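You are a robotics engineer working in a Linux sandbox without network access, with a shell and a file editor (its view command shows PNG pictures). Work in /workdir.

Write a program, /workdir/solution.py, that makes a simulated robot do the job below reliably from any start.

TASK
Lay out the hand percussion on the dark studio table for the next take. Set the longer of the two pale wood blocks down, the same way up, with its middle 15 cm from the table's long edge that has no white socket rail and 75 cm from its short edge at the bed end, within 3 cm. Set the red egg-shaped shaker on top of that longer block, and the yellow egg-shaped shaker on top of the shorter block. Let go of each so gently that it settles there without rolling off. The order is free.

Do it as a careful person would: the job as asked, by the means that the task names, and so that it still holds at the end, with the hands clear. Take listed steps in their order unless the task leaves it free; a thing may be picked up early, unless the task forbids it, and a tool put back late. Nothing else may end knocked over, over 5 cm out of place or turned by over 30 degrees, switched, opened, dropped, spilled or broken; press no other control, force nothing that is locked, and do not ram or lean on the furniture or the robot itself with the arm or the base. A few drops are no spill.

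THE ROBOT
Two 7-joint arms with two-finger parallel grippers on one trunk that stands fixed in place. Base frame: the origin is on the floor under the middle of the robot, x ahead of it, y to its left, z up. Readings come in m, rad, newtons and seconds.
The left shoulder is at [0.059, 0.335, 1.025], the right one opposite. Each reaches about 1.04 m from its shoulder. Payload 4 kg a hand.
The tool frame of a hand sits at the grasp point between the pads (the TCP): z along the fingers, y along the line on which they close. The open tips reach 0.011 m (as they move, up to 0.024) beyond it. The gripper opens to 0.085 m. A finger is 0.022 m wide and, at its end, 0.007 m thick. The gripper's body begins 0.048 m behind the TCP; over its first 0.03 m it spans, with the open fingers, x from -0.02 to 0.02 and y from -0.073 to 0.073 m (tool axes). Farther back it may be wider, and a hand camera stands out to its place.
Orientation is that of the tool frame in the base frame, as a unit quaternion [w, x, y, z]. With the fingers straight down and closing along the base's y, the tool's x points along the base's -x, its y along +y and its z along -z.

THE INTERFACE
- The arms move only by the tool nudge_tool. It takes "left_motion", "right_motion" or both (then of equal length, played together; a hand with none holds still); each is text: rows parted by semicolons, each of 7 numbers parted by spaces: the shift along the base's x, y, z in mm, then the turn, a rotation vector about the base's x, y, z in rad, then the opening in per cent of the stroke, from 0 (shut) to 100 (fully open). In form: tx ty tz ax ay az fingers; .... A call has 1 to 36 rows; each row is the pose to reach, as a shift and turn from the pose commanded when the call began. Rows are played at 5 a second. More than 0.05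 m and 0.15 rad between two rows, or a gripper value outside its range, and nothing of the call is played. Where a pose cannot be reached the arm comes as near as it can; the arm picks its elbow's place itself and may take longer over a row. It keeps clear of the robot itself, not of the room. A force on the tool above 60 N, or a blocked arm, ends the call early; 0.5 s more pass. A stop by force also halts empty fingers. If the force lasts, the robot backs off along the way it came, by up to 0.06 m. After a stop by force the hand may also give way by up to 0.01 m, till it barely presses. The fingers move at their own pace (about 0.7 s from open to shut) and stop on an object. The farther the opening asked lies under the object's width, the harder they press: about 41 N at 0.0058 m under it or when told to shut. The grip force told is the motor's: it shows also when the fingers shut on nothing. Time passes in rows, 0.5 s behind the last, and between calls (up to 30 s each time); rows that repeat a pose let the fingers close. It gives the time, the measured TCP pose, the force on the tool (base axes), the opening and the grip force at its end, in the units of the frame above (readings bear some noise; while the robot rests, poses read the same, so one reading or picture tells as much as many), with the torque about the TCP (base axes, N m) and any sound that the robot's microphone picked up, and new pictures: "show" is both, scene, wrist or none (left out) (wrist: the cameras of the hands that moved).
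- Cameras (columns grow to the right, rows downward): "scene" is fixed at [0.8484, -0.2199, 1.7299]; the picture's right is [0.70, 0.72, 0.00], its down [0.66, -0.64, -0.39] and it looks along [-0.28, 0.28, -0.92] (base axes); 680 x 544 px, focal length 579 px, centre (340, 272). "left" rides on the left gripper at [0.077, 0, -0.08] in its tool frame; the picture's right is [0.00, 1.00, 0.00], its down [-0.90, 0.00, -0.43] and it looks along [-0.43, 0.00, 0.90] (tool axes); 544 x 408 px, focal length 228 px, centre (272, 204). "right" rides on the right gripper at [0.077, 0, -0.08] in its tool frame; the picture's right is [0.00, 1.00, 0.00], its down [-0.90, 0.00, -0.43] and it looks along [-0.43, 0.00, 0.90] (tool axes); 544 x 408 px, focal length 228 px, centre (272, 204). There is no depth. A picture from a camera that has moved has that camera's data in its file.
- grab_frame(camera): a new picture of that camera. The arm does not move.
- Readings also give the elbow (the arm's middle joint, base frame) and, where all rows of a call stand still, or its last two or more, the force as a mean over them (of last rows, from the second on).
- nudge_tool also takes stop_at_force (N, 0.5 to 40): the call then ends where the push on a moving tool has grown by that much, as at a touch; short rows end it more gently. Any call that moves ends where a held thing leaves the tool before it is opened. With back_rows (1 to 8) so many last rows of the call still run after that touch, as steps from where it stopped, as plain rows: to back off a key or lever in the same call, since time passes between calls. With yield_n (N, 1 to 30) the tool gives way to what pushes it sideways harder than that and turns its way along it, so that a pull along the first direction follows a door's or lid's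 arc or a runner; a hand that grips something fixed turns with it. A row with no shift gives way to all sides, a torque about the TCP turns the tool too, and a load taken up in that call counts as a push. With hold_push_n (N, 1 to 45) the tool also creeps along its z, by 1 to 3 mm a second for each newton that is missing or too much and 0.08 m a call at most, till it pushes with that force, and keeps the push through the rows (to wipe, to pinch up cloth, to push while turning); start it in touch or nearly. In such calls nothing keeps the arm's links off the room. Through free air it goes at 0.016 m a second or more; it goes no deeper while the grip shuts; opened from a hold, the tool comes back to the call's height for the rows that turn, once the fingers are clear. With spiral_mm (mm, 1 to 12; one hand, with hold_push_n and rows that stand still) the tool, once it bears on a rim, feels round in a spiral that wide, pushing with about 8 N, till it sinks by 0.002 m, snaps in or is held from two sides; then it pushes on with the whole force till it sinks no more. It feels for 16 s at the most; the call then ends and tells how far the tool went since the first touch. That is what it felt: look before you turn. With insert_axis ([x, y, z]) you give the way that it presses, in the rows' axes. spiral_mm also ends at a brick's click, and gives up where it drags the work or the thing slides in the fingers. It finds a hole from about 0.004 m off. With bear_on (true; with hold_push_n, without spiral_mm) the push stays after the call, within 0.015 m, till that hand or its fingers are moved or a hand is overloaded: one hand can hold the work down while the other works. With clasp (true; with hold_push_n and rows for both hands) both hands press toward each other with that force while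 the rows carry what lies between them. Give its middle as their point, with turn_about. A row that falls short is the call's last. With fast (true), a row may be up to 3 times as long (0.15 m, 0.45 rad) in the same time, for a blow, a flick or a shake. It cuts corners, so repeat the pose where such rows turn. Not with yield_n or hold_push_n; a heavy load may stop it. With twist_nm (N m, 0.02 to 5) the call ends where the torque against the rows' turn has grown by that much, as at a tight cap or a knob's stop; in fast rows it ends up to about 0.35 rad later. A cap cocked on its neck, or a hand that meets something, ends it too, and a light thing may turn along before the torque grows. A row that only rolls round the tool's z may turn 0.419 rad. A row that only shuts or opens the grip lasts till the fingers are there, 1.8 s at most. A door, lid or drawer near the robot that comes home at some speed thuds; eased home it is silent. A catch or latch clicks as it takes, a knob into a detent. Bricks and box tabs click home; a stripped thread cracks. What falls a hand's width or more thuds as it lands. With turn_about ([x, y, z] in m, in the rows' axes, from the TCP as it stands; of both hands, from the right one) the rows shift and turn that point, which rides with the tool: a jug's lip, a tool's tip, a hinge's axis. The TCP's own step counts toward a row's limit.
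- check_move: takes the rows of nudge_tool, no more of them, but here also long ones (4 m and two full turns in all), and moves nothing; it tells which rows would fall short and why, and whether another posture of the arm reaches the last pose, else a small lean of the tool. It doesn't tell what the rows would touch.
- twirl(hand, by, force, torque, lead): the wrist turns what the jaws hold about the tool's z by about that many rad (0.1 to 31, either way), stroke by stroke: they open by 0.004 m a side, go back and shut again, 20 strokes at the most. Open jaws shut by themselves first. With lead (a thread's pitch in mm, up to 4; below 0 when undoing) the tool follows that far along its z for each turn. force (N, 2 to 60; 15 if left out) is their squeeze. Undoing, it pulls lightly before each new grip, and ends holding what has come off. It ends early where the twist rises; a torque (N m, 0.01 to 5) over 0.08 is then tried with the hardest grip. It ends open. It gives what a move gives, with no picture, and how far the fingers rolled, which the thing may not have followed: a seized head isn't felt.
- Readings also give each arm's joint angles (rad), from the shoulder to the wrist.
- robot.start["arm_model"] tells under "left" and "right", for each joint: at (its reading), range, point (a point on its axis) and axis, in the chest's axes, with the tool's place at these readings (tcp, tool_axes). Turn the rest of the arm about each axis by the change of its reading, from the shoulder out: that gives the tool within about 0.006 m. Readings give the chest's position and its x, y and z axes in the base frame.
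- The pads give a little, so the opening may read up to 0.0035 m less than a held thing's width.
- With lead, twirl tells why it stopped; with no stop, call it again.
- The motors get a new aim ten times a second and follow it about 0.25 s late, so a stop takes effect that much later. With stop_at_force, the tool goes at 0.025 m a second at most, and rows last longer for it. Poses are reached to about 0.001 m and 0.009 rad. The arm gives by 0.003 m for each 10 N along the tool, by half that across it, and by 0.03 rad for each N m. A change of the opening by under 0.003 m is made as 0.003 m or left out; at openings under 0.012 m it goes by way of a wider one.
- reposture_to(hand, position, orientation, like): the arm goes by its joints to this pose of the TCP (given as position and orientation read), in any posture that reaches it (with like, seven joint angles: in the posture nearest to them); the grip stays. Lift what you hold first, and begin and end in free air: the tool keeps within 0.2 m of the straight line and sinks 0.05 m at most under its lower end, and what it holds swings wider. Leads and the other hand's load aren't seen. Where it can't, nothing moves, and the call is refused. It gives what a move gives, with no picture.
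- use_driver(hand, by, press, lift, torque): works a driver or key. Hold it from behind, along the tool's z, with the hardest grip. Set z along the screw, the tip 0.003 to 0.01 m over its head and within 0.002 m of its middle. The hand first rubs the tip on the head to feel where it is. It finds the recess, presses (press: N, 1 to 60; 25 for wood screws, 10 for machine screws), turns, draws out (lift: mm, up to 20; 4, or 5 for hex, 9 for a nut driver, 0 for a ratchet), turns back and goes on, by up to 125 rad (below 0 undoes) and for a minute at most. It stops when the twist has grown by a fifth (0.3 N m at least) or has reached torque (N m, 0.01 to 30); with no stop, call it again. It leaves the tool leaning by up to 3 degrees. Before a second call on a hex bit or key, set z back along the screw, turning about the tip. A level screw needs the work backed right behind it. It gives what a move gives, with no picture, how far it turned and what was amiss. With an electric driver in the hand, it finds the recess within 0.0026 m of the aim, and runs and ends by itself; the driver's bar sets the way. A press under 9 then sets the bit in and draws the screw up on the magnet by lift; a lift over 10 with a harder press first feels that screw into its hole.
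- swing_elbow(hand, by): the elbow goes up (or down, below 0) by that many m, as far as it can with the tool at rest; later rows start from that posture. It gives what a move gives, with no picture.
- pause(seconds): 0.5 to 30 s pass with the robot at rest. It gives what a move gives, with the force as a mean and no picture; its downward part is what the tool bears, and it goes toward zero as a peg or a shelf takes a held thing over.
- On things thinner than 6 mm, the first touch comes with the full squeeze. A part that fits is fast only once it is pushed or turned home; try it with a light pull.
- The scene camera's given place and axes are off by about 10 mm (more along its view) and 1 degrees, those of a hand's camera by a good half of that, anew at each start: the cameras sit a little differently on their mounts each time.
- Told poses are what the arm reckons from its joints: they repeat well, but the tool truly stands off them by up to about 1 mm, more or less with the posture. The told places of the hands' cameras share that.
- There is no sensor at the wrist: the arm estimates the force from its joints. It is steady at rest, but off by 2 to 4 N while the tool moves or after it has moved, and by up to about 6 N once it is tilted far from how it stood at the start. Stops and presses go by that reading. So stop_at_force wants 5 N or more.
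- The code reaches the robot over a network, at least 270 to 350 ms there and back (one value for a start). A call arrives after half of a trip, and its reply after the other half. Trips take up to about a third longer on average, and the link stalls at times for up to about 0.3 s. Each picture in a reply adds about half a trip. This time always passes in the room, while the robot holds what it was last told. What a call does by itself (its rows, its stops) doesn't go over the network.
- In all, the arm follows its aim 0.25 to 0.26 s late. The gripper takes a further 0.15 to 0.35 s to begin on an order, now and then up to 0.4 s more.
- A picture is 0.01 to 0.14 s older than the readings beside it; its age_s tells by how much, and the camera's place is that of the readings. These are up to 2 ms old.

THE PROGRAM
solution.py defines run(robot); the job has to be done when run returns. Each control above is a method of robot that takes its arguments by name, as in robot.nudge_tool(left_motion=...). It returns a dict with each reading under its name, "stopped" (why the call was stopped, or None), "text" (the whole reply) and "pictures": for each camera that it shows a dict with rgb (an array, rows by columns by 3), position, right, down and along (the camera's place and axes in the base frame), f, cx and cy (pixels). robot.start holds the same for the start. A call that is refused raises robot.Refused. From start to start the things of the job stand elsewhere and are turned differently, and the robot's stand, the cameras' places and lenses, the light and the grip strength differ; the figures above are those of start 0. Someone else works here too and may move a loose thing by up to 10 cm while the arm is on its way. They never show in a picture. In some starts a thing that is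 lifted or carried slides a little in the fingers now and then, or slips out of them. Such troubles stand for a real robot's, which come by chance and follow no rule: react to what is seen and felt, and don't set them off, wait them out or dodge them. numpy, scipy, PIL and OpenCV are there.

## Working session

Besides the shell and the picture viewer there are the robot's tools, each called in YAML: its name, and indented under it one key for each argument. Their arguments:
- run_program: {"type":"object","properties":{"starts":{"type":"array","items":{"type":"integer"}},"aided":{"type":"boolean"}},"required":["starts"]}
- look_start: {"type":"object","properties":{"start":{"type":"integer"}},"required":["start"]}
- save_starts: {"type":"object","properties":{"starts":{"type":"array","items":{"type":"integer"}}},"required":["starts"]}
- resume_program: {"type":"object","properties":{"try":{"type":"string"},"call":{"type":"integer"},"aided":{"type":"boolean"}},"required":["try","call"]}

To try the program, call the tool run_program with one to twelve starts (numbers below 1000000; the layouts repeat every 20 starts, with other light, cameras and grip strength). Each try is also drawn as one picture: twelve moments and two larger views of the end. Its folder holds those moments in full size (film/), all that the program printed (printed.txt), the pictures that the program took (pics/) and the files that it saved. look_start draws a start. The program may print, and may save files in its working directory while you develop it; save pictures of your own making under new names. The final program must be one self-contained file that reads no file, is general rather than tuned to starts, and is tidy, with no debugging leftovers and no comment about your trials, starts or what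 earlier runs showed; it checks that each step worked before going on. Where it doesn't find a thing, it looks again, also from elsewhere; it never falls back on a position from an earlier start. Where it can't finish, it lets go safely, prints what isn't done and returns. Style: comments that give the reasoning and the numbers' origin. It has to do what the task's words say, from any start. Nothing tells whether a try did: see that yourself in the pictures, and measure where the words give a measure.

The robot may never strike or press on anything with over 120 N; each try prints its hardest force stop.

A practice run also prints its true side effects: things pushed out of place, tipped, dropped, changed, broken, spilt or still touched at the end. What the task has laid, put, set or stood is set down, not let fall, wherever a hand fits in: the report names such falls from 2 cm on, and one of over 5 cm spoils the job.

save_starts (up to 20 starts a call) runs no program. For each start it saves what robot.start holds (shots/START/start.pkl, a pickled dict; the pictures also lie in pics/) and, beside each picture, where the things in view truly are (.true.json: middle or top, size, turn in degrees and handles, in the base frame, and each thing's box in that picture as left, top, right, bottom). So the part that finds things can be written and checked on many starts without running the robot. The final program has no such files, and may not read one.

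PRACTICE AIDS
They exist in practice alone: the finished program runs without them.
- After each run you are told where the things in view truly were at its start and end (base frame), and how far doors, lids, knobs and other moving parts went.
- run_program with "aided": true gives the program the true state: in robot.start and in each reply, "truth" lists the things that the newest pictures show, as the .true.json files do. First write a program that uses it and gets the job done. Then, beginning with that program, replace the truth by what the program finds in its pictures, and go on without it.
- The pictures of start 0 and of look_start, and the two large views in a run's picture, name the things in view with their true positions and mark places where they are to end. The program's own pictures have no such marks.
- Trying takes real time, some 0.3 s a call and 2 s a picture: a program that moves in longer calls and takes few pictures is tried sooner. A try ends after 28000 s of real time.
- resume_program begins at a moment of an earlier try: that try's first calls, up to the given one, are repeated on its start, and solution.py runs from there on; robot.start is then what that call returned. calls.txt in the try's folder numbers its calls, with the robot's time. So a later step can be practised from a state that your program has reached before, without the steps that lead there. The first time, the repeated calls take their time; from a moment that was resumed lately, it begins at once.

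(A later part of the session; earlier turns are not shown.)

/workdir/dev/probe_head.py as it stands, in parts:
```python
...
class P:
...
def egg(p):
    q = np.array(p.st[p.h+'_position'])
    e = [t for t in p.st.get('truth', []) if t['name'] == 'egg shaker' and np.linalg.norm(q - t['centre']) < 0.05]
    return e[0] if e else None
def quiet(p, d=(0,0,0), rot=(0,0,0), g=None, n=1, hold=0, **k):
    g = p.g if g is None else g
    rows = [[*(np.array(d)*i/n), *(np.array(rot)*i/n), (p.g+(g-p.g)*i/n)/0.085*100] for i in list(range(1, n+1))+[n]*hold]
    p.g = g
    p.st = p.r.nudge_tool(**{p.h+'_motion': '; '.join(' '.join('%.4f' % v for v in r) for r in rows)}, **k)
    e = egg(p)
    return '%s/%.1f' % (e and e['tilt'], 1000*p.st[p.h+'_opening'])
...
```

run_program:
  starts: [444,445,446,447,448,449,450,451,452,454,456,457]

```text
start 444: the program ran to its end; ended at 263 s after 110 calls; force stops 0; side effects: none; picture: runs/053_start444/film.png
truly, at the start (base frame, m): wood block middle [0.629, -0.284, 0.746], turned 20.0 degrees; studio table front top [0.68, 0.06, 0.725], turned 0.0 degrees; egg shaker middle [0.68, -0.134, 0.752], turned -138.0 degrees; egg shaker middle [0.782, 0.227, 0.752], turned 176.0 degrees; wood block middle [0.729, 0.338, 0.746], turned -82.0 degrees; egg shaker middle [0.62, 0.18, 0.752], turned 0.0 degrees
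truly, at the end (base frame, m): wood block middle [0.699, 0.067, 0.746], turned 17.0 degrees; studio table front top [0.68, 0.06, 0.725], turned 0.0 degrees; egg shaker middle [0.699, 0.068, 0.795], turned -135.0 degrees; egg shaker middle [0.729, 0.338, 0.795], turned 176.0 degrees; wood block middle [0.729, 0.338, 0.746], turned -82.0 degrees; egg shaker middle [0.62, 0.18, 0.752], turned 0.0 degrees; rechargeable battery middle [0.847, -0.379, 0.735], turned -90.0 degrees; rechargeable battery middle [0.875, -0.379, 0.735], turned -90.0 degrees; red patch cable plug middle [0.879, 0.286, 0.729], turned -91.0 degrees; parts tray middle [0.875, -0.41, 0.734], turned -90.0 degrees; cassette middle [0.865, 0.44, 0.731], turned -86.0 degrees; purple instrument cable plug middle [0.891, -0.285, 0.731], turned -91.0 degrees; nine volt battery middle [0.875, -0.445, 0.737], turned 0.0 degrees; red patch cable plug middle [0.879, 0.234, 0.729], turned 90.0 degrees; alkaline battery middle [0.903, -0.379, 0.735], turned -90.0 degrees; purple instrument cable plug middle [0.891, -0.215, 0.731], turned 91.0 degrees
truly, parts that move: drum machine step eight button slides from 0 (shut) to 3 (open) mm: -0 at the start, -0 to -0 on the way, -0 at the end; drum machine step seven button slides from 0 (shut) to 3 (open) mm: -0 at the start, -0 to -0 on the way, -0 at the end; drum machine fill button slides from 0 (shut) to 3 (open) mm: -0 at the start, -0 to -0 on the way, -0 at the end; drum machine play button slides from 0 (shut) to 3 (open) mm: -0 at the start, -0 to -0 on the way, -0 at the end; drum machine step three button slides from 0 (shut) to 3 (open) mm: -0 at the start, -0 to -0 on the way, -0 at the end; drum machine step four button slides from 0 (shut) to 3 (open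) mm: -0 at the start, -0 to -0 on the way, -0 at the end; drum machine step two button slides from 0 (shut) to 3 (open) mm: -0 at the start, -0 to -0 on the way, -0 at the end; drum machine step five button slides from 0 (shut) to 3 (open) mm: -0 at the start, -0 to -0 on the way, -0 at the end
the long block has moved
done: the yellow egg is on the short block
done: the long block is at its place
done: the red egg is on the long block

start 445: the program ran to its end; ended at 231 s after 91 calls; force stops 0; side effects: none; picture: runs/053_start445/film.png
truly, at the start (base frame, m): wood block middle [0.761, -0.389, 0.746], turned 20.0 degrees; studio table front top [0.78, 0.01, 0.725], turned 0.0 degrees; egg shaker middle [0.898, -0.141, 0.752], turned -70.0 degrees; egg shaker middle [0.671, 0.222, 0.752], turned 47.0 degrees; wood block middle [0.836, 0.224, 0.746], turned 70.0 degrees; egg shaker middle [0.72, 0.13, 0.752], turned 0.0 degrees
truly, at the end (base frame, m): wood block middle [0.802, 0.018, 0.746], turned 20.0 degrees; studio table front top [0.78, 0.01, 0.725], turned 0.0 degrees; egg shaker middle [0.802, 0.02, 0.795], turned -55.0 degrees; egg shaker middle [0.835, 0.223, 0.795], turned 46.0 degrees; wood block middle [0.836, 0.224, 0.746], turned 70.0 degrees; egg shaker middle [0.72, 0.13, 0.752], turned 0.0 degrees; rechargeable battery middle [0.947, -0.429, 0.735], turned -90.0 degrees; cassette middle [0.965, 0.39, 0.731], turned -86.0 degrees; rechargeable battery middle [0.975, -0.429, 0.735], turned -90.0 degrees; purple instrument cable plug middle [0.991, -0.335, 0.731], turned -91.0 degrees
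truly, parts that move: practice pad power button slides from 0 (shut) to 3 (open) mm: -0 at the start, -0 to -0 on the way, -0 at the end; drum machine step one button slides from 0 (shut) to 3 (open) mm: -0 at the start, -0 to -0 on the way, -0 at the end; drum machine step two button slides from 0 (shut) to 3 (open) mm: -0 at the start, -0 to -0 on the way, -0 at the end; drum machine step three button slides from 0 (shut) to 3 (open) mm: -0 at the start, -0 to -0 on the way, -0 at the end; drum machine step four button slides from 0 (shut) to 3 (open) mm: -0 at the start, -0 to -0 on the way, -0 at the end; drum machine step five button slides from 0 (shut) to 3 (open) mm: -0 at the start, -0 to -0 on the way, -0 at the end; drum machine step six button slides from 0 (shut) to 3 (open) mm: -0 at the start, -0 to -0 on the way, -0 at the end; drum machine step seven button slides from 0 (shut) to 3 (open) mm: -0 at the start, -0 to -0 on the way, -0 at the end
the long block has moved
the long block has moved
done: the yellow egg is on the short block
done: the long block is at its place
done: the red egg is on the long block

start 446: the program ran to its end; ended at 205 s after 84 calls; force stops 0; side effects: none; picture: runs/053_start446/film.png
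truly, at the start (base frame, m): wood block middle [0.696, -0.202, 0.746], turned 20.0 degrees; studio table front top [0.73, 0.06, 0.725], turned 0.0 degrees; egg shaker middle [0.814, -0.07, 0.752], turned 104.0 degrees; egg shaker middle [0.79, 0.281, 0.752], turned -79.0 degrees; wood block middle [0.643, 0.395, 0.746], turned 76.0 degrees; egg shaker middle [0.67, 0.18, 0.752], turned 0.0 degrees
truly, at the end (base frame, m): wood block middle [0.75, 0.068, 0.746], turned 20.0 degrees; studio table front top [0.73, 0.06, 0.725], turned 0.0 degrees; egg shaker middle [0.75, 0.068, 0.795], turned 114.0 degrees; egg shaker middle [0.643, 0.396, 0.795], turned -79.0 degrees; wood block middle [0.643, 0.395, 0.746], turned 76.0 degrees; egg shaker middle [0.67, 0.18, 0.752], turned 0.0 degrees; rechargeable battery middle [0.897, -0.379, 0.735], turned -90.0 degrees; rechargeable battery middle [0.925, -0.379, 0.735], turned -90.0 degrees; red patch cable plug middle [0.929, 0.286, 0.729], turned -91.0 degrees; cassette middle [0.915, 0.44, 0.731], turned -86.0 degrees; parts tray middle [0.925, -0.41, 0.734], turned -90.0 degrees; nine volt battery middle [0.925, -0.445, 0.737], turned 0.0 degrees; purple instrument cable plug middle [0.941, -0.285, 0.731], turned -91.0 degrees; red patch cable plug middle [0.929, 0.234, 0.729], turned 90.0 degrees; alkaline battery middle [0.953, -0.379, 0.735], turned -90.0 degrees; purple instrument cable plug middle [0.941, -0.215, 0.731], turned 91.0 degrees
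truly, parts that move: drum machine step three button slides from 0 (shut) to 3 (open) mm: -0 at the start, -0 to -0 on the way, -0 at the end; drum machine step four button slides from 0 (shut) to 3 (open) mm: -0 at the start, -0 to -0 on the way, -0 at the end; drum machine step two button slides from 0 (shut) to 3 (open) mm: -0 at the start, -0 to -0 on the way, -0 at the end; drum machine step five button slides from 0 (shut) to 3 (open) mm: -0 at the start, -0 to -0 on the way, -0 at the end; drum machine step one button slides from 0 (shut) to 3 (open) mm: -0 at the start, -0 to -0 on the way, -0 at the end; practice pad power button slides from 0 (shut) to 3 (open) mm: -0 at the start, -0 to -0 on the way, -0 at the end; drum machine step six button slides from 0 (shut) to 3 (open) mm: -0 at the start, -0 to -0 on the way, -0 at the end; drum machine step seven button slides from 0 (shut) to 3 (open) mm: -0 at the start, -0 to -0 on the way, -0 at the end
done: the yellow egg is on the short block
done: the long block is at its place
done: the red egg is on the long block

start 447: the program ran to its end; ended at 267 s after 107 calls; force stops 0; side effects: none; picture: runs/053_start447/film.png
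truly, at the start (base frame, m): wood block middle [0.717, -0.397, 0.746], turned 20.0 degrees; studio table front top [0.78, 0.01, 0.725], turned 0.0 degrees; egg shaker middle [0.743, -0.277, 0.752], turned 136.0 degrees; egg shaker middle [0.805, 0.202, 0.752], turned -179.0 degrees; wood block middle [0.715, 0.28, 0.746], turned 108.0 degrees; egg shaker middle [0.72, 0.13, 0.752], turned 0.0 degrees
truly, at the end (base frame, m): wood block middle [0.799, 0.019, 0.746], turned 19.0 degrees; studio table front top [0.78, 0.01, 0.725], turned 0.0 degrees; egg shaker middle [0.8, 0.02, 0.795], turned 167.0 degrees; egg shaker middle [0.716, 0.279, 0.795], turned -178.0 degrees; wood block middle [0.715, 0.28, 0.746], turned 108.0 degrees; egg shaker middle [0.72, 0.13, 0.752], turned 0.0 degrees; rechargeable battery middle [0.947, -0.429, 0.735], turned -90.0 degrees; cassette middle [0.965, 0.39, 0.731], turned -86.0 degrees; rechargeable battery middle [0.975, -0.429, 0.735], turned -90.0 degrees; purple instrument cable plug middle [0.991, -0.335, 0.731], turned -91.0 degrees
truly, parts that move: practice pad power button slides from 0 (shut) to 3 (open) mm: -0 at the start, -0 to -0 on the way, -0 at the end; drum machine step one button slides from 0 (shut) to 3 (open) mm: -0 at the start, -0 to -0 on the way, -0 at the end; drum machine step two button slides from 0 (shut) to 3 (open) mm: -0 at the start, -0 to -0 on the way, -0 at the end; drum machine step three button slides from 0 (shut) to 3 (open) mm: -0 at the start, -0 to -0 on the way, -0 at the end; drum machine step four button slides from 0 (shut) to 3 (open) mm: -0 at the start, -0 to -0 on the way, -0 at the end; drum machine step five button slides from 0 (shut) to 3 (open) mm: -0 at the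 start, -0 to -0 on the way, -0 at the end; drum machine step six button slides from 0 (shut) to 3 (open) mm: -0 at the start, -0 to -0 on the way, -0 at the end; drum machine step seven button slides from 0 (shut) to 3 (open) mm: -0 at the start, -0 to -0 on the way, -0 at the end
the long block has moved
done: the yellow egg is on the short block
done: the long block is at its place
done: the red egg is on the long block

start 448: the program ran to its end; ended at 213 s after 84 calls; force stops 0; side effects: none; picture: runs/053_start448/film.png
truly, at the start (base frame, m): wood block middle [0.722, -0.392, 0.746], turned 20.0 degrees; studio table front top [0.73, 0.01, 0.725], turned 0.0 degrees; egg shaker middle [0.744, -0.195, 0.752], turned 116.0 degrees; egg shaker middle [0.828, 0.21, 0.752], turned -107.0 degrees; wood block middle [0.696, 0.295, 0.746], turned 75.0 degrees; egg shaker middle [0.67, 0.13, 0.752], turned 0.0 degrees
truly, at the end (base frame, m): wood block middle [0.749, 0.02, 0.746], turned 20.0 degrees; studio table front top [0.73, 0.01, 0.725], turned 0.0 degrees; egg shaker middle [0.75, 0.02, 0.795], turned 126.0 degrees; egg shaker middle [0.696, 0.295, 0.795], turned -117.0 degrees; wood block middle [0.696, 0.295, 0.746], turned 75.0 degrees; egg shaker middle [0.67, 0.13, 0.752], turned 0.0 degrees; rechargeable battery middle [0.897, -0.429, 0.735], turned -90.0 degrees; cassette middle [0.915, 0.39, 0.731], turned -86.0 degrees; rechargeable battery middle [0.925, -0.429, 0.735], turned -90.0 degrees; purple instrument cable plug middle [0.941, -0.335, 0.731], turned -91.0 degrees; red patch cable plug middle [0.929, 0.236, 0.729], turned -91.0 degrees; purple instrument cable plug middle [0.941, -0.265,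 0.731], turned 91.0 degrees; parts tray middle [0.925, -0.46, 0.734], turned -90.0 degrees; nine volt battery middle [0.925, -0.495, 0.737], turned 0.0 degrees; alkaline battery middle [0.953, -0.429, 0.735], turned -90.0 degrees; red patch cable plug middle [0.929, 0.184, 0.729], turned 90.0 degrees
truly, parts that move: drum machine step eight button slides from 0 (shut) to 3 (open) mm: -0 at the start, -0 to -0 on the way, -0 at the end; drum machine step seven button slides from 0 (shut) to 3 (open) mm: -0 at the start, -0 to -0 on the way, -0 at the end; practice pad power button slides from 0 (shut) to 3 (open) mm: -0 at the start, -0 to -0 on the way, -0 at the end; drum machine step one button slides from 0 (shut) to 3 (open) mm: -0 at the start, -0 to -0 on the way, -0 at the end; drum machine step two button slides from 0 (shut) to 3 (open) mm: -0 at the start, -0 to -0 on the way, -0 at the end; drum machine step three button slides from 0 (shut) to 3 (open) mm: -0 at the start, -0 to -0 on the way, -0 at the end; drum machine step four button slides from 0 (shut) to 3 (open) mm: -0 at the start, -0 to -0 on the way, -0 at the end; drum machine step five button slides from 0 (shut) to 3 (open) mm: -0 at the start, -0 to -0 on the way, -0 at the end
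done: the yellow egg is on the short block
done: the long block is at its place
done: the red egg is on the long block

start 449: the program ran to its end; ended at 203 s after 85 calls; force stops 0; side effects: none; picture: runs/053_start449/film.png
truly, at the start (base frame, m): wood block middle [0.701, -0.285, 0.746], turned 20.0 degrees; studio table front top [0.73, 0.01, 0.725], turned 0.0 degrees; egg shaker middle [0.815, -0.169, 0.752], turned 49.0 degrees; egg shaker middle [0.804, 0.407, 0.752], turned 16.0 degrees; wood block middle [0.685, 0.384, 0.746], turned -40.0 degrees; egg shaker middle [0.67, 0.13, 0.752], turned 0.0 degrees
truly, at the end (base frame, m): wood block middle [0.751, 0.02, 0.746], turned 20.0 degrees; studio table front top [0.73, 0.01, 0.725], turned 0.0 degrees; egg shaker middle [0.752, 0.021, 0.795], turned 50.0 degrees; egg shaker middle [0.684, 0.384, 0.795], turned 32.0 degrees; wood block middle [0.685, 0.384, 0.746], turned -40.0 degrees; egg shaker middle [0.67, 0.13, 0.752], turned 0.0 degrees; rechargeable battery middle [0.897, -0.429, 0.735], turned -90.0 degrees; cassette middle [0.915, 0.39, 0.731], turned -86.0 degrees; rechargeable battery middle [0.925, -0.429, 0.735], turned -90.0 degrees; purple instrument cable plug middle [0.941, -0.335, 0.731], turned -91.0 degrees; red patch cable plug middle [0.929, 0.236, 0.729], turned -91.0 degrees; purple instrument cable plug middle [0.941, -0.265, 0.731], turned 91.0 degrees; parts tray middle [0.925, -0.46, 0.734], turned -90.0 degrees; nine volt battery middle [0.925, -0.495, 0.737], turned 0.0 degrees; alkaline battery middle [0.953, -0.429, 0.735], turned -90.0 degrees; green patch cable plug middle [0.929, -0.187, 0.729], turned -91.0 degrees
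truly, parts that move: drum machine step eight button slides from 0 (shut) to 3 (open) mm: -0 at the start, -0 to -0 on the way, -0 at the end; drum machine step seven button slides from 0 (shut) to 3 (open) mm: -0 at the start, -0 to -0 on the way, -0 at the end; drum machine step six button slides from 0 (shut) to 3 (open) mm: -0 at the start, -0 to -0 on the way, -0 at the end; practice pad power button slides from 0 (shut) to 3 (open) mm: -0 at the start, -0 to -0 on the way, -0 at the end; drum machine step one button slides from 0 (shut) to 3 (open) mm: -0 at the start, -0 to -0 on the way, -0 at the end; drum machine step two button slides from 0 (shut) to 3 (open) mm: -0 at the start, -0 to -0 on the way, -0 at the end; drum machine step three button slides from 0 (shut) to 3 (open) mm: -0 at the start, -0 to -0 on the way, -0 at the end; drum machine step four button slides from 0 (shut) to 3 (open) mm: -0 at the start, -0 to -0 on the way, -0 at the end
done: the yellow egg is on the short block
done: the long block is at its place
done: the red egg is on the long block

start 450: the program ran to its end; ended at 171 s after 68 calls; force stops 0; side effects: none; picture: runs/053_start450/film.png
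truly, at the start (base frame, m): wood block middle [0.838, -0.22, 0.746], turned 20.0 degrees; studio table front top [0.78, -0.04, 0.725], turned 0.0 degrees; egg shaker middle [0.672, -0.208, 0.752], turned -28.0 degrees; egg shaker middle [0.825, 0.156, 0.752], turned 109.0 degrees; wood block middle [0.829, 0.484, 0.746], turned 91.0 degrees; egg shaker middle [0.72, 0.08, 0.752], turned 0.0 degrees
truly, at the end (base frame, m): wood block middle [0.801, -0.027, 0.746], turned 20.0 degrees; studio table front top [0.78, -0.04, 0.725], turned 0.0 degrees; egg shaker middle [0.8, -0.028, 0.795], turned 2.0 degrees; egg shaker middle [0.829, 0.484, 0.795], turned 102.0 degrees; wood block middle [0.829, 0.484, 0.746], turned 91.0 degrees; egg shaker middle [0.72, 0.08, 0.752], turned 0.0 degrees; cassette middle [0.965, 0.34, 0.731], turned -86.0 degrees; drum machine step eight button middle [0.973, 0.462, 0.768], slid to -0.0 (shut 0.0, open 0.003); rechargeable battery middle [0.947, -0.479, 0.735], turned -90.0 degrees; drum machine step seven button middle [0.973, 0.49, 0.768], slid to -0.0 (shut 0.0, open 0.003)
truly, parts that move: drum machine step eight button slides from 0 (shut) to 3 (open) mm: -0 at the start, -0 to -0 on the way, -0 at the end; drum machine step seven button slides from 0 (shut) to 3 (open) mm: -0 at the start, -0 to -0 on the way, -0 at the end; drum machine step six button slides from 0 (shut) to 3 (open) mm: -0 at the start, -0 to -0 on the way, -0 at the end; drum machine step five button slides from 0 (shut) to 3 (open) mm: -0 at the start, -0 to -0 on the way, -0 at the end; drum machine fill button slides from 0 (shut) to 3 (open) mm: -0 at the start, -0 to -0 on the way, -0 at the end; drum machine step four button slides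 from 0 (shut) to 3 (open) mm: -0 at the start, -0 to -0 on the way, -0 at the end; practice pad power button slides from 0 (shut) to 3 (open) mm: -0 at the start, -0 to -0 on the way, -0 at the end; drum machine step one button slides from 0 (shut) to 3 (open) mm: -0 at the start, -0 to -0 on the way, -0 at the end
done: the yellow egg is on the short block
done: the long block is at its place
done: the red egg is on the long block

start 451: the program ran to its end; ended at 205 s after 84 calls; force stops 0; side effects: none; picture: runs/053_start451/film.png
truly, at the start (base frame, m): wood block middle [0.757, -0.275, 0.746], turned 20.0 degrees; studio table front top [0.73, 0.01, 0.725], turned 0.0 degrees; egg shaker middle [0.724, -0.164, 0.752], turned 45.0 degrees; egg shaker middle [0.742, 0.218, 0.752], turned -116.0 degrees; wood block middle [0.784, 0.392, 0.746], turned -88.0 degrees; egg shaker middle [0.67, 0.13, 0.752], turned 0.0 degrees
truly, at the end (base frame, m): wood block middle [0.75, 0.02, 0.746], turned 20.0 degrees; studio table front top [0.73, 0.01, 0.725], turned 0.0 degrees; egg shaker middle [0.75, 0.019, 0.795], turned 56.0 degrees; egg shaker middle [0.785, 0.392, 0.795], turned -117.0 degrees; wood block middle [0.784, 0.392, 0.746], turned -87.0 degrees; egg shaker middle [0.67, 0.13, 0.752], turned 0.0 degrees; rechargeable battery middle [0.897, -0.429, 0.735], turned -90.0 degrees; cassette middle [0.915, 0.39, 0.731], turned -86.0 degrees; rechargeable battery middle [0.925, -0.429, 0.735], turned -90.0 degrees; purple instrument cable plug middle [0.941, -0.335, 0.731], turned -91.0 degrees; drum machine step eight button middle [0.923, 0.512, 0.768], slid to -0.0 (shut 0.0, open 0.003); red patch cable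 plug middle [0.929, 0.236, 0.729], turned -91.0 degrees; purple instrument cable plug middle [0.941, -0.265, 0.731], turned 91.0 degrees; parts tray middle [0.925, -0.46, 0.734], turned -90.0 degrees; drum machine step seven button middle [0.923, 0.54, 0.768], slid to -0.0 (shut 0.0, open 0.003); nine volt battery middle [0.925, -0.495, 0.737], turned 0.0 degrees
truly, parts that move: drum machine step eight button slides from 0 (shut) to 3 (open) mm: -0 at the start, -0 to -0 on the way, -0 at the end; drum machine step seven button slides from 0 (shut) to 3 (open) mm: -0 at the start, -0 to -0 on the way, -0 at the end; drum machine step six button slides from 0 (shut) to 3 (open) mm: -0 at the start, -0 to -0 on the way, -0 at the end; practice pad power button slides from 0 (shut) to 3 (open) mm: -0 at the start, -0 to -0 on the way, -0 at the end; drum machine step one button slides from 0 (shut) to 3 (open) mm: -0 at the start, -0 to -0 on the way, -0 at the end; drum machine step two button slides from 0 (shut) to 3 (open) mm: -0 at the start, -0 to -0 on the way, -0 at the end; drum machine step three button slides from 0 (shut) to 3 (open) mm: -0 at the start, -0 to -0 on the way, -0 at the end; drum machine step four button slides from 0 (shut) to 3 (open) mm: -0 at the start, -0 to -0 on the way, -0 at the end
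done: the yellow egg is on the short block
done: the long block is at its place
done: the red egg is on the long block

start 452: the program ran to its end; ended at 205 s after 83 calls; force stops 0; side effects: none; picture: runs/053_start452/film.png
truly, at the start (base frame, m): wood block middle [0.711, -0.239, 0.746], turned 20.0 degrees; studio table front top [0.68, 0.06, 0.725], turned 0.0 degrees; egg shaker middle [0.681, -0.068, 0.752], turned 152.0 degrees; egg shaker middle [0.647, 0.405, 0.752], turned -164.0 degrees; wood block middle [0.753, 0.48, 0.746], turned 109.0 degrees; egg shaker middle [0.62, 0.18, 0.752], turned 0.0 degrees
truly, at the end (base frame, m): wood block middle [0.703, 0.069, 0.746], turned 20.0 degrees; studio table front top [0.68, 0.06, 0.725], turned 0.0 degrees; egg shaker middle [0.703, 0.07, 0.795], turned 160.0 degrees; egg shaker middle [0.753, 0.481, 0.795], turned -164.0 degrees; wood block middle [0.753, 0.48, 0.746], turned 109.0 degrees; egg shaker middle [0.62, 0.18, 0.752], turned 0.0 degrees; rechargeable battery middle [0.847, -0.379, 0.735], turned -90.0 degrees; rechargeable battery middle [0.875, -0.379, 0.735], turned -90.0 degrees; red patch cable plug middle [0.879, 0.286, 0.729], turned -91.0 degrees; parts tray middle [0.875, -0.41, 0.734], turned -90.0 degrees; cassette middle [0.865, 0.44, 0.731], turned -86.0 degrees; purple instrument cable plug middle [0.891, -0.285, 0.731], turned -91.0 degrees; nine volt battery middle [0.875, -0.445, 0.737], turned 0.0 degrees; red patch cable plug middle [0.879, 0.234, 0.729], turned 90.0 degrees; alkaline battery middle [0.903, -0.379, 0.735], turned -90.0 degrees; purple instrument cable plug middle [0.891, -0.215, 0.731], turned 91.0 degrees
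truly, parts that move: drum machine step eight button slides from 0 (shut) to 3 (open) mm: -0 at the start, -0 to -0 on the way, -0 at the end; drum machine step seven button slides from 0 (shut) to 3 (open) mm: -0 at the start, -0 to -0 on the way, -0 at the end; drum machine step six button slides from 0 (shut) to 3 (open) mm: -0 at the start, -0 to -0 on the way, -0 at the end; drum machine fill button slides from 0 (shut) to 3 (open) mm: -0 at the start, -0 to -0 on the way, -0 at the end; drum machine step five button slides from 0 (shut) to 3 (open) mm: -0 at the start, -0 to -0 on the way, -0 at the end; drum machine step four button slides from 0 (shut) to 3 (open) mm: -0 at the start, -0 to -0 on the way, -0 at the end; drum machine step three button slides from 0 (shut) to 3 (open) mm: -0 at the start, -0 to -0 on the way, -0 at the end; drum machine step two button slides from 0 (shut) to 3 (open) mm: -0 at the start, -0 to -0 on the way, -0 at the end
done: the yellow egg is on the short block
done: the long block is at its place
done: the red egg is on the long block

start 454: the program ran to its end; ended at 213 s after 85 calls; force stops 0; side effects: none; picture: runs/053_start454/film.png
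truly, at the start (base frame, m): wood block middle [0.685, -0.372, 0.746], turned 20.0 degrees; studio table front top [0.68, 0.01, 0.725], turned 0.0 degrees; egg shaker middle [0.571, -0.199, 0.752], turned -41.0 degrees; egg shaker middle [0.698, 0.373, 0.752], turned 93.0 degrees; wood block middle [0.66, 0.235, 0.746], turned 32.0 degrees; egg shaker middle [0.62, 0.13, 0.752], turned 0.0 degrees; rechargeable battery middle [0.847, -0.429, 0.735], turned -90.0 degrees; green patch cable plug middle [0.879, -0.187, 0.729], turned -91.0 degrees; purple instrument cable plug middle [0.891, -0.265, 0.731], turned 91.0 degrees; purple instrument cable plug middle [0.891, -0.335, 0.731], turned -91.0 degrees; red patch cable plug middle [0.879, 0.184, 0.729], turned 90.0 degrees; red patch cable plug middle [0.879, 0.236, 0.729], turned -91.0 degrees
truly, at the end (base frame, m): wood block middle [0.7, 0.021, 0.746], turned 20.0 degrees; studio table front top [0.68, 0.01, 0.725], turned 0.0 degrees; egg shaker middle [0.699, 0.022, 0.795], turned -41.0 degrees; egg shaker middle [0.661, 0.236, 0.795], turned 93.0 degrees; wood block middle [0.66, 0.235, 0.746], turned 32.0 degrees; egg shaker middle [0.62, 0.13, 0.752], turned 0.0 degrees; rechargeable battery middle [0.847, -0.429, 0.735], turned -90.0 degrees; cassette middle [0.865, 0.39, 0.731], turned -86.0 degrees; purple instrument cable plug middle [0.891, -0.335, 0.731], turned -91.0 degrees; rechargeable battery middle [0.875, -0.429, 0.735], turned -90.0 degrees; drum machine step eight button middle [0.873, 0.512, 0.768], slid to -0.0 (shut 0.0, open 0.003); purple instrument cable plug middle [0.891, -0.265, 0.731], turned 91.0 degrees; red patch cable plug middle [0.879, 0.236, 0.729], turned -91.0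 degrees; parts tray middle [0.875, -0.46, 0.734], turned -90.0 degrees; alkaline battery middle [0.903, -0.429, 0.735], turned -90.0 degrees; drum machine step seven button middle [0.873, 0.54, 0.768], slid to -0.0 (shut 0.0, open 0.003)
truly, parts that move: drum machine step eight button slides from 0 (shut) to 3 (open) mm: -0 at the start, -0 to -0 on the way, -0 at the end; drum machine step seven button slides from 0 (shut) to 3 (open) mm: -0 at the start, -0 to -0 on the way, -0 at the end; practice pad power button slides from 0 (shut) to 3 (open) mm: -0 at the start, -0 to -0 on the way, -0 at the end; drum machine step six button slides from 0 (shut) to 3 (open) mm: -0 at the start, -0 to -0 on the way, -0 at the end; drum machine step five button slides from 0 (shut) to 3 (open) mm: -0 at the start, -0 to -0 on the way, -0 at the end; drum machine step four button slides from 0 (shut) to 3 (open) mm: -0 at the start, -0 to -0 on the way, -0 at the end; drum machine step three button slides from 0 (shut) to 3 (open) mm: -0 at the start, -0 to -0 on the way, -0 at the end; drum machine fill button slides from 0 (shut) to 3 (open) mm: -0 at the start, -0 to -0 on the way, -0 at the end
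done: the yellow egg is on the short block
done: the long block is at its place
done: the red egg is on the long block

start 456: the program ran to its end; ended at 203 s after 85 calls; force stops 0; side effects: none; picture: runs/053_start456/film.png
truly, at the start (base frame, m): wood block middle [0.637, -0.301, 0.746], turned 20.0 degrees; studio table front top [0.68, 0.01, 0.725], turned 0.0 degrees; egg shaker middle [0.657, -0.187, 0.752], turned -55.0 degrees; egg shaker middle [0.772, 0.408, 0.752], turned -146.0 degrees; wood block middle [0.646, 0.418, 0.746], turned 53.0 degrees; egg shaker middle [0.62, 0.13, 0.752], turned 0.0 degrees
truly, at the end (base frame, m): wood block middle [0.699, 0.018, 0.746], turned 20.0 degrees; studio table front top [0.68, 0.01, 0.725], turned 0.0 degrees; egg shaker middle [0.699, 0.018, 0.795], turned -65.0 degrees; egg shaker middle [0.646, 0.419, 0.795], turned -147.0 degrees; wood block middle [0.646, 0.418, 0.746], turned 53.0 degrees; egg shaker middle [0.62, 0.13, 0.752], turned 0.0 degrees; rechargeable battery middle [0.847, -0.429, 0.735], turned -90.0 degrees; cassette middle [0.865, 0.39, 0.731], turned -86.0 degrees; purple instrument cable plug middle [0.891, -0.335, 0.731], turned -91.0 degrees; rechargeable battery middle [0.875, -0.429, 0.735], turned -90.0 degrees; purple instrument cable plug middle [0.891, -0.265, 0.731], turned 91.0 degrees; drum machine step eight button middle [0.873, 0.512, 0.768], slid to -0.0 (shut 0.0, open 0.003); red patch cable plug middle [0.879, 0.236, 0.729], turned -91.0 degrees; parts tray middle [0.875, -0.46, 0.734], turned -90.0 degrees; alkaline battery middle [0.903, -0.429, 0.735], turned -90.0 degrees; nine volt battery middle [0.875, -0.495, 0.737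], turned 0.0 degrees
truly, parts that move: drum machine step eight button slides from 0 (shut) to 3 (open) mm: -0 at the start, -0 to -0 on the way, -0 at the end; drum machine step seven button slides from 0 (shut) to 3 (open) mm: -0 at the start, -0 to -0 on the way, -0 at the end; drum machine step six button slides from 0 (shut) to 3 (open) mm: -0 at the start, -0 to -0 on the way, -0 at the end; drum machine fill button slides from 0 (shut) to 3 (open) mm: -0 at the start, -0 to -0 on the way, -0 at the end; drum machine step five button slides from 0 (shut) to 3 (open) mm: -0 at the start, -0 to -0 on the way, -0 at the end; drum machine clear button slides from 0 (shut) to 3 (open) mm: -0 at the start, -0 to -0 on the way, -0 at the end; drum machine step four button slides from 0 (shut) to 3 (open) mm: -0 at the start, -0 to -0 on the way, -0 at the end; drum machine play button slides from 0 (shut) to 3 (open) mm: -0 at the start, -0 to -0 on the way, -0 at the end
done: the yellow egg is on the short block
done: the long block is at its place
done: the red egg is on the long block

start 457: the program ran to its end; ended at 224 s after 89 calls; force stops 0; side effects: none; picture: runs/053_start457/film.png
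truly, at the start (base frame, m): wood block middle [0.685, -0.492, 0.746], turned 20.0 degrees; studio table front top [0.73, 0.01, 0.725], turned 0.0 degrees; egg shaker middle [0.713, -0.11, 0.752], turned 12.0 degrees; egg shaker middle [0.62, 0.042, 0.752], turned -90.0 degrees; wood block middle [0.76, 0.205, 0.746], turned -82.0 degrees; egg shaker middle [0.67, 0.13, 0.752], turned 0.0 degrees; rechargeable battery middle [0.897, -0.429, 0.735], turned -90.0 degrees
truly, at the end (base frame, m): wood block middle [0.751, 0.021, 0.746], turned 20.0 degrees; studio table front top [0.73, 0.01, 0.725], turned 0.0 degrees; egg shaker middle [0.757, 0.023, 0.786], turned -103.0 degrees; egg shaker middle [0.76, 0.205, 0.795], turned -91.0 degrees; wood block middle [0.76, 0.205, 0.746], turned -82.0 degrees; egg shaker middle [0.67, 0.13, 0.752], turned 0.0 degrees; rechargeable battery middle [0.897, -0.429, 0.735], turned -90.0 degrees; cassette middle [0.915, 0.39, 0.731], turned -86.0 degrees; rechargeable battery middle [0.925, -0.429, 0.735], turned -90.0 degrees; purple instrument cable plug middle [0.941, -0.335, 0.731], turned -91.0 degrees; drum machine step eight button middle [0.923, 0.512, 0.768], slid to -0.0 (shut 0.0, open 0.003); red patch cable plug middle [0.929, 0.236, 0.729], turned -91.0 degrees; purple instrument cable plug middle [0.941, -0.265, 0.731], turned 91.0 degrees; parts tray middle [0.925, -0.46, 0.734], turned -90.0 degrees; drum machine step seven button middle [0.923, 0.54, 0.768], slid to -0.0 (shut 0.0, open 0.003); nine volt battery middle [0.925, -0.495, 0.737], turned 0.0 degrees
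truly, parts that move: drum machine step eight button slides from 0 (shut) to 3 (open) mm: -0 at the start, -0 to -0 on the way, -0 at the end; drum machine step seven button slides from 0 (shut) to 3 (open) mm: -0 at the start, -0 to -0 on the way, -0 at the end; practice pad power button slides from 0 (shut) to 3 (open) mm: -0 at the start, -0 to -0 on the way, -0 at the end; drum machine step one button slides from 0 (shut) to 3 (open) mm: -0 at the start, -0 to -0 on the way, -0 at the end; drum machine step two button slides from 0 (shut) to 3 (open) mm: -0 at the start, -0 to -0 on the way, -0 at the end; drum machine step three button slides from 0 (shut) to 3 (open) mm: -0 at the start, -0 to -0 on the way, -0 at the end; drum machine step four button slides from 0 (shut) to 3 (open) mm: -0 at the start, -0 to -0 on the way, -0 at the end; drum machine step five button slides from 0 (shut) to 3 (open) mm: -0 at the start, -0 to -0 on the way, -0 at the end
done: the yellow egg is on the short block
done: the long block is at its place
done: the red egg is on the long block
```

```bash
cd /workdir/runs/053_start457; cat printed.txt; ls pics | grep png | tr '\n' ' '; echo; sed -n '36,90p' calls.txt | awk '{printf "%s:%s ", $1,$2}'
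```

```text
done: the yellow egg is on the short block
done: the long block is at its place
done: the red egg is on the long block
000_left.png 000_right.png 000_scene.png 001_left.png 001_right.png 003_left.png 003_right.png 005_left.png 005_right.png 007_left.png 007_right.png 009_left.png 009_right.png 016_left.png 016_right.png 019_left.png 021_left.png 023_left.png 028_left.png 034_left.png 035_left.png 036_left.png 040_left.png 043_right.png 045_right.png 047_right.png 052_right.png 058_right.png 059_right.png 060_right.png 061_right.png 062_right.png 064_right.png 065_right.png 069_right.png 071_right.png 074_right.png 075_right.png 082_right.png 090_right.png 093_right.png 095_right.png 096_right.png 101_right.png 106_right.png 107_right.png 108_right.png 112_right.png 116_left.png 117_left.png 
36:106.5 37:107.7 38:110.7 39:114.0 40:115.9 41:117.0 42:118.2 43:119.3 44:120.5 45:121.7 46:122.9 47:126.0 48:128.6 49:130.2 50:133.0 51:135.4 52:136.7 53:138.3 54:141.9 55:143.5 56:145.3 57:146.8 58:147.8 59:149.2 60:154.4 61:155.7 62:157.8 63:161.0 64:163.4 65:166.0 66:167.6 67:172.4 68:176.0 69:177.7 70:179.2 71:182.8 72:184.5 73:186.3 74:188.1 75:194.5 76:196.3 77:197.5 78:201.1 79:203.0 80:204.1 81:205.3 82:207.4 83:209.4 84:211.0 85:214.4 86:216.7 87:218.8 88:221.2 89:224.1 
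```

View /workdir/runs/053_start457/film.png

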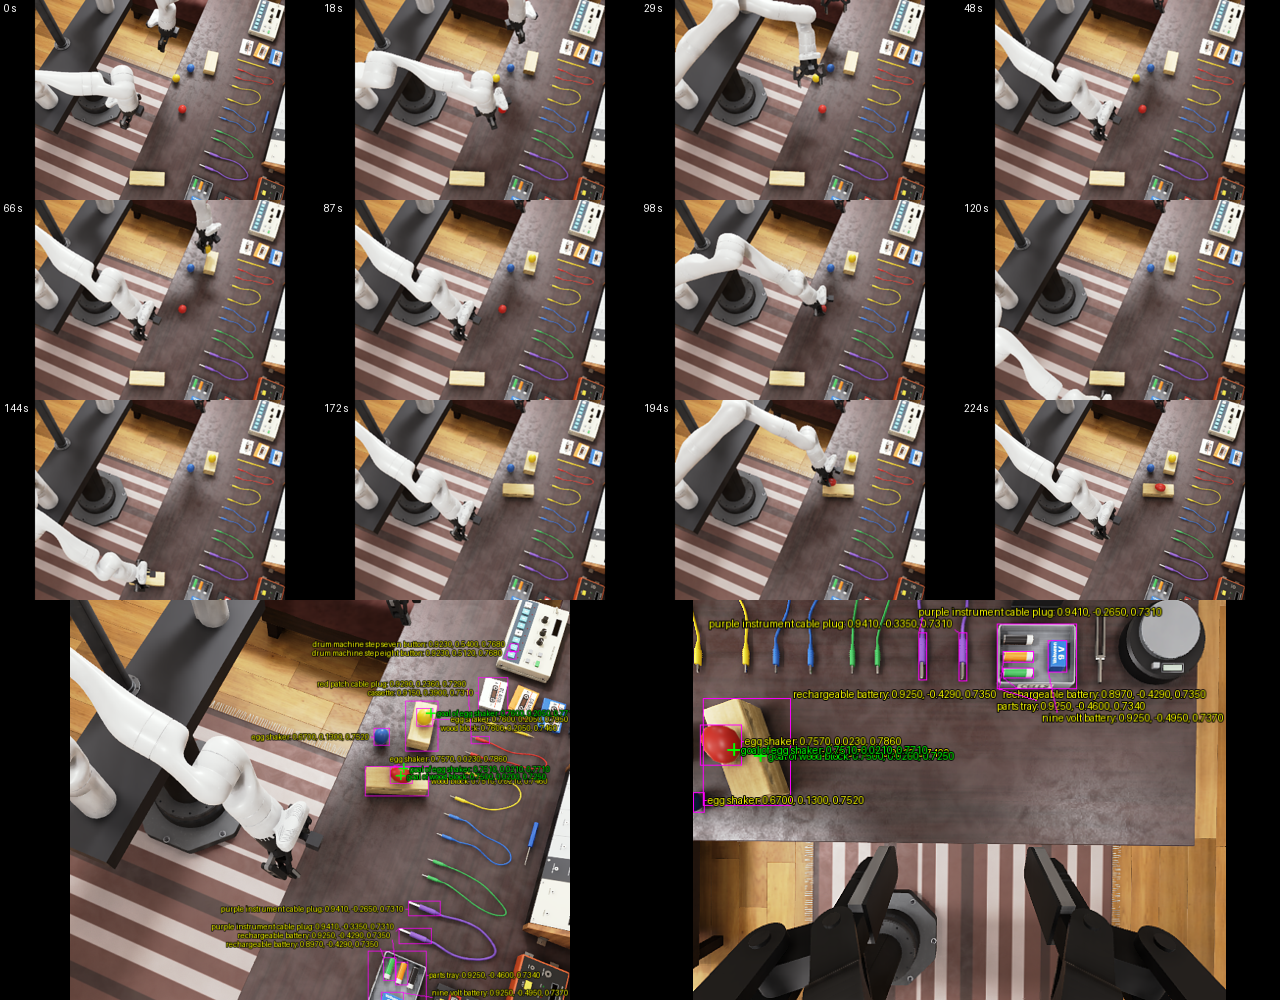

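```bash
cd /workdir/runs/053_start457; python - <<'E'
import cv2, numpy as np
ns = '047 052 058 059 060 061 062 064 065 090 093 095 096 106 108 112'.split()
ims = []
for n in ns:
    im = cv2.imread(f'pics/{n}_right.png')[60:360, 112:432].copy()
    cv2.putText(im, n, (4,18), 0, 0.6, (0,255,0), 2); ims.append(im)
cv2.imwrite('/tmp/e457.png', np.vstack([np.hstack(ims[i:i+4]) for i in range(0,16,4)]))
E
```

```text
(no output)
```

View /tmp/e457.png

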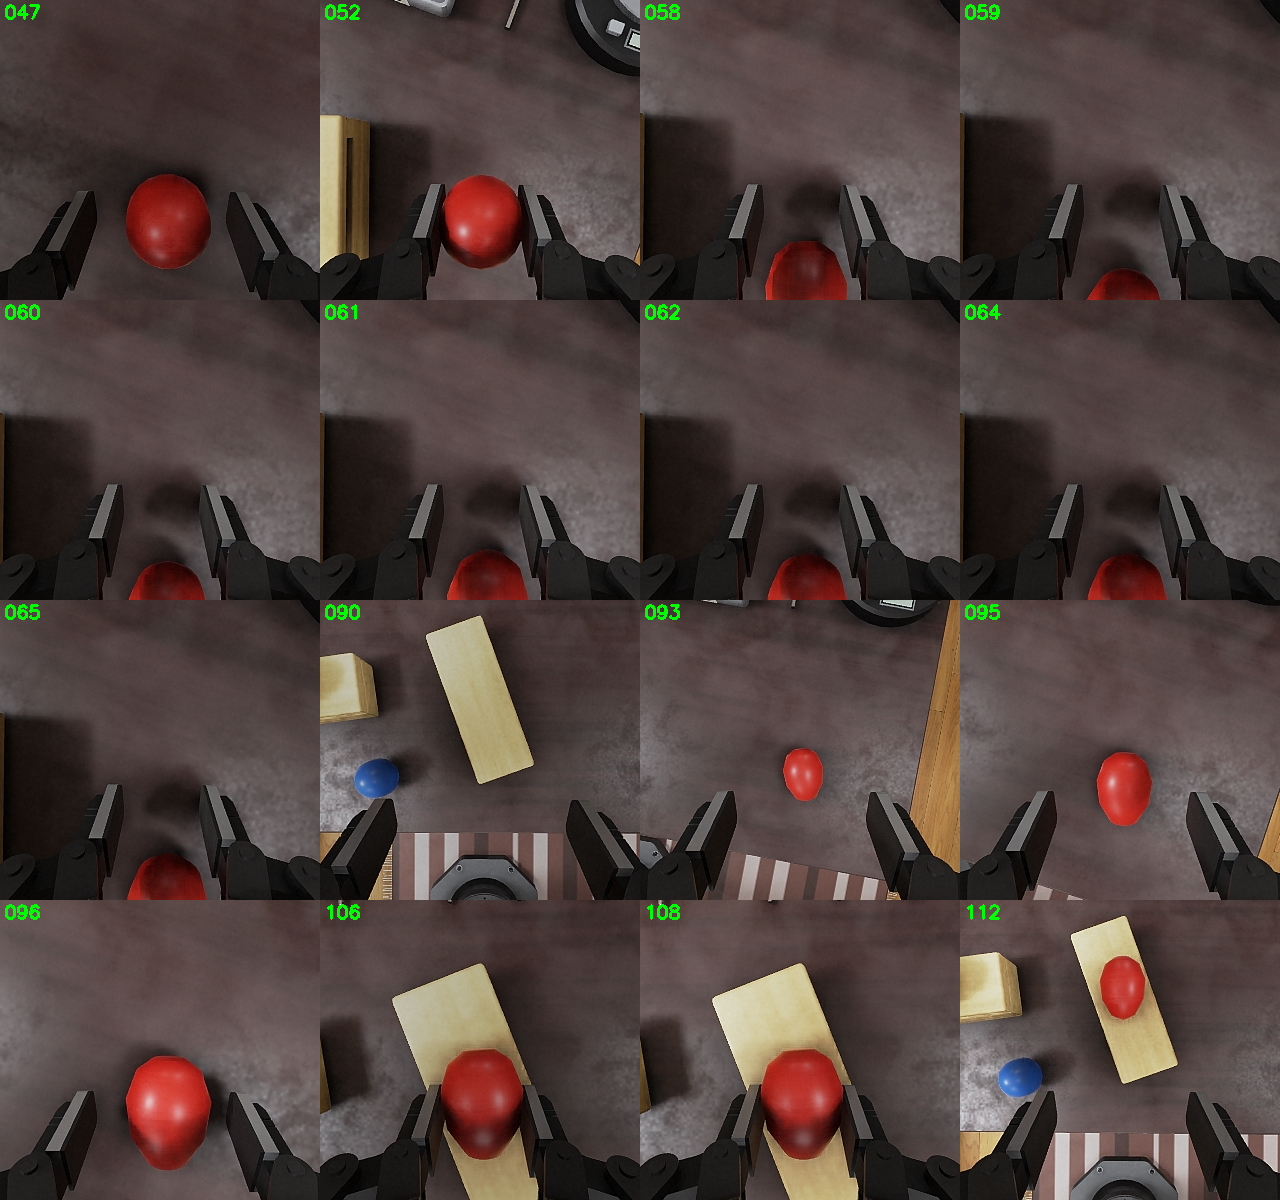

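```bash
cd /workdir/dev; sed -n '28,41p' ../runs/053_start457/calls.txt | tr '\n' ';'; cat probe_head.py - > ../solution.py <<'E'

def full(p, tag):
    e = egg(p); w,x,y,z = p.st[p.h+'_orientation']; A = Rotation.from_quat([x,y,z,w]).as_matrix()
    rel = e and np.round(1000*(np.array(e['centre']) - p.st[p.h+'_position']) @ A, 1)
    print(tag, p.st['t'], 'z', p.st[p.h+'_position'][2], 'F', p.st[p.h+'_ft_force'], p.st[p.h+'_opening'], p.st[p.h+'_grasp_force'], 'roll %.1f tilt %.1f' % (math.degrees(A[2,1]), math.degrees(math.acos(-A[2,2]))), e and (e['tilt'], e['yaw'], e['centre']), rel)
def run(robot):
    p = P(robot, h='right'); print(egg(p)); full(p, 'at')
    quiet(p, (0,0,-20), n=20, stop_at_force=5, show='wrist'); full(p, 'touch')
    quiet(p, g=p.st['right_opening'] + 0.001, show='wrist'); full(p, 'gap')
    quiet(p, hold=8, show='wrist'); full(p, 'wait')
E
```

```text
28 87.2 s nudge_tool;29 89.8 s nudge_tool;30 91.1 s nudge_tool;31 92.7 s nudge_tool;32 96.3 s nudge_tool;33 98.1 s nudge_tool;34 99.9 s nudge_tool;35 101.5 s nudge_tool;36 106.5 s nudge_tool;37 107.7 s nudge_tool;38 110.7 s nudge_tool;39 114.0 s nudge_tool;40 115.9 s nudge_tool;41 117.0 s nudge_tool;
```

resume_program:
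  try: "053_start457"
  call: 38
  aided: true

```text
start 457: the program ran to its end; ended at 119 s after 3 calls; force stops 0; side effects: none; picture: runs/054_start457/film.png
truly, at the start (base frame, m): wood block middle [0.685, -0.492, 0.746], turned 20.0 degrees; studio table front top [0.73, 0.01, 0.725], turned 0.0 degrees; egg shaker middle [0.713, -0.11, 0.752], turned 12.0 degrees; egg shaker middle [0.62, 0.042, 0.752], turned -90.0 degrees; wood block middle [0.76, 0.205, 0.746], turned -82.0 degrees; egg shaker middle [0.67, 0.13, 0.752], turned 0.0 degrees; rechargeable battery middle [0.897, -0.429, 0.735], turned -90.0 degrees
truly, at the end (base frame, m): wood block middle [0.685, -0.492, 0.746], turned 20.0 degrees; studio table front top [0.73, 0.01, 0.725], turned 0.0 degrees; egg shaker middle [0.716, -0.619, 0.746], turned -47.0 degrees; egg shaker middle [0.76, 0.205, 0.795], turned -91.0 degrees; wood block middle [0.76, 0.205, 0.746], turned -82.0 degrees; practice pad power button middle [0.903, -0.653, 0.75], slid to -0.0 (shut 0.0, open 0.003); tuning fork middle [0.948, -0.575, 0.728], turned 0.0 degrees; nine volt battery middle [0.925, -0.495, 0.737], turned 0.0 degrees; practice pad middle [0.95, -0.675, 0.739], turned -90.0 degrees; parts tray middle [0.925, -0.46, 0.734], turned -90.0 degrees; rechargeable battery middle [0.897, -0.429, 0.735], turned -90.0 degrees; rechargeable battery middle [0.925, -0.429, 0.735], turned -90.0 degrees; alkaline battery middle [0.953, -0.429, 0.735], turned -90.0 degrees; purple instrument cable plug middle [0.941, -0.335, 0.731], turned -91.0 degrees; egg shaker middle [0.67, 0.13, 0.752], turned 0.0 degrees; battery tester middle [1.06, -0.46, 0.741], turned -90.0 degrees
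truly, parts that move: drum machine step eight button slides from 0 (shut) to 3 (open) mm: -0 at the start, -0 to -0 on the way, -0 at the end; drum machine step seven button slides from 0 (shut) to 3 (open) mm: -0 at the start, -0 to -0 on the way, -0 at the end; drum machine step one button slides from 0 (shut) to 3 (open) mm: -0 at the start, -0 to -0 on the way, -0 at the end; drum machine step two button slides from 0 (shut) to 3 (open) mm: -0 at the start, -0 to -0 on the way, -0 at the end; drum machine step three button slides from 0 (shut) to 3 (open) mm: -0 at the start, -0 to -0 on the way, -0 at the end; drum machine step four button slides from 0 (shut) to 3 (open) mm: -0 at the start, -0 to -0 on the way, -0 at the end; drum machine step five button slides from 0 (shut) to 3 (open) mm: -0 at the start, -0 to -0 on the way, -0 at the end; drum machine step six button slides from 0 (shut) to 3 (open) mm: -0 at the start, -0 to -0 on the way, -0 at the end
start 110.7 [0.7484, -0.6003, 0.766] [0.3, 1.0, 1.5] 0.04 15.8  [([0.75, -0.6, 0.759], 3, 3.0)]
{'name': 'egg shaker', 'centre': [0.75, -0.6, 0.759], 'size': [0.042, 0.042, 0.055], 'yaw': 3.0, 'tilt': 3, 'foot_top_z': [0.73, 0.787]}
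at 110.7 z 0.766 F [0.3, 1.0, 1.5] 0.04 15.8 roll 0.2 tilt 25.3 (3, 3.0, [0.75, -0.6, 0.759]) [-1.5  0.2  7. ]
touch 113.9 z 0.7602 F [0.4, 0.3, 2.2] 0.04 16.3 roll 0.2 tilt 25.3 (3, 3.0, [0.752, -0.6, 0.753]) [-0.7 -0.3  7.6]
gap 115.8 z 0.76 F [0.5, 0.2, 1.8] 0.0417 0.0 roll 0.2 tilt 25.3 None None
wait 118.6 z 0.7602 F [0.5, 0.2, 1.7] 0.0417 0.1 roll 0.2 tilt 25.3 (91, -67.0, [0.713, -0.62, 0.746]) [-43.    4.8  -4.6]
```

```bash
cd /workdir/dev; cat >> probe_head.py <<'E'

def full(p, tag):
    e = egg(p); w,x,y,z = p.st[p.h+'_orientation']; A = Rotation.from_quat([x,y,z,w]).as_matrix()
    rel = e and np.round(1000*(np.array(e['centre']) - p.st[p.h+'_position']) @ A, 1)
    print(tag, p.st['t'], p.st[p.h+'_position'], p.st[p.h+'_opening'], p.st[p.h+'_grasp_force'], 'hd %.0f roll %.1f tilt %.1f' % (math.degrees(math.atan2(A[0,1], -A[1,1])), math.degrees(A[2,1]), math.degrees(math.acos(-A[2,2]))), e and (e['tilt'], e['yaw'], e['centre']), rel)
E
cat probe_head.py - > ../solution.py <<'E'
def run(robot):
    p = P(robot, h='right', grip=0.068); full(p, 'at')
    quiet(p, g=0.046); full(p, 'near')
    quiet(p, g=0.036, n=3); full(p, 'shut')
    quiet(p, (0,0,40), n=3); full(p, 'lift')
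    for i in range(3):
        quiet(p, (12,-163,0), n=7); full(p, 'carry')
E
grep -o '"position": [^]]*]\|"right": [^]]*]' ../runs/053_start457/pics/0{47,52,58}_right.json
```

```text
../runs/053_start457/pics/047_right.json:"position": [0.7429, -0.0961, 0.8655]
../runs/053_start457/pics/047_right.json:"right": [0.3447, -0.9387, -0.008]
../runs/053_start457/pics/052_right.json:"position": [0.78, -0.5885, 0.9249]
../runs/053_start457/pics/052_right.json:"right": [0.3408, -0.9401, 0.003]
../runs/053_start457/pics/058_right.json:"position": [0.7816, -0.5883, 0.8665]
../runs/053_start457/pics/058_right.json:"right": [0.3461, -0.9382, -0.0023]
```

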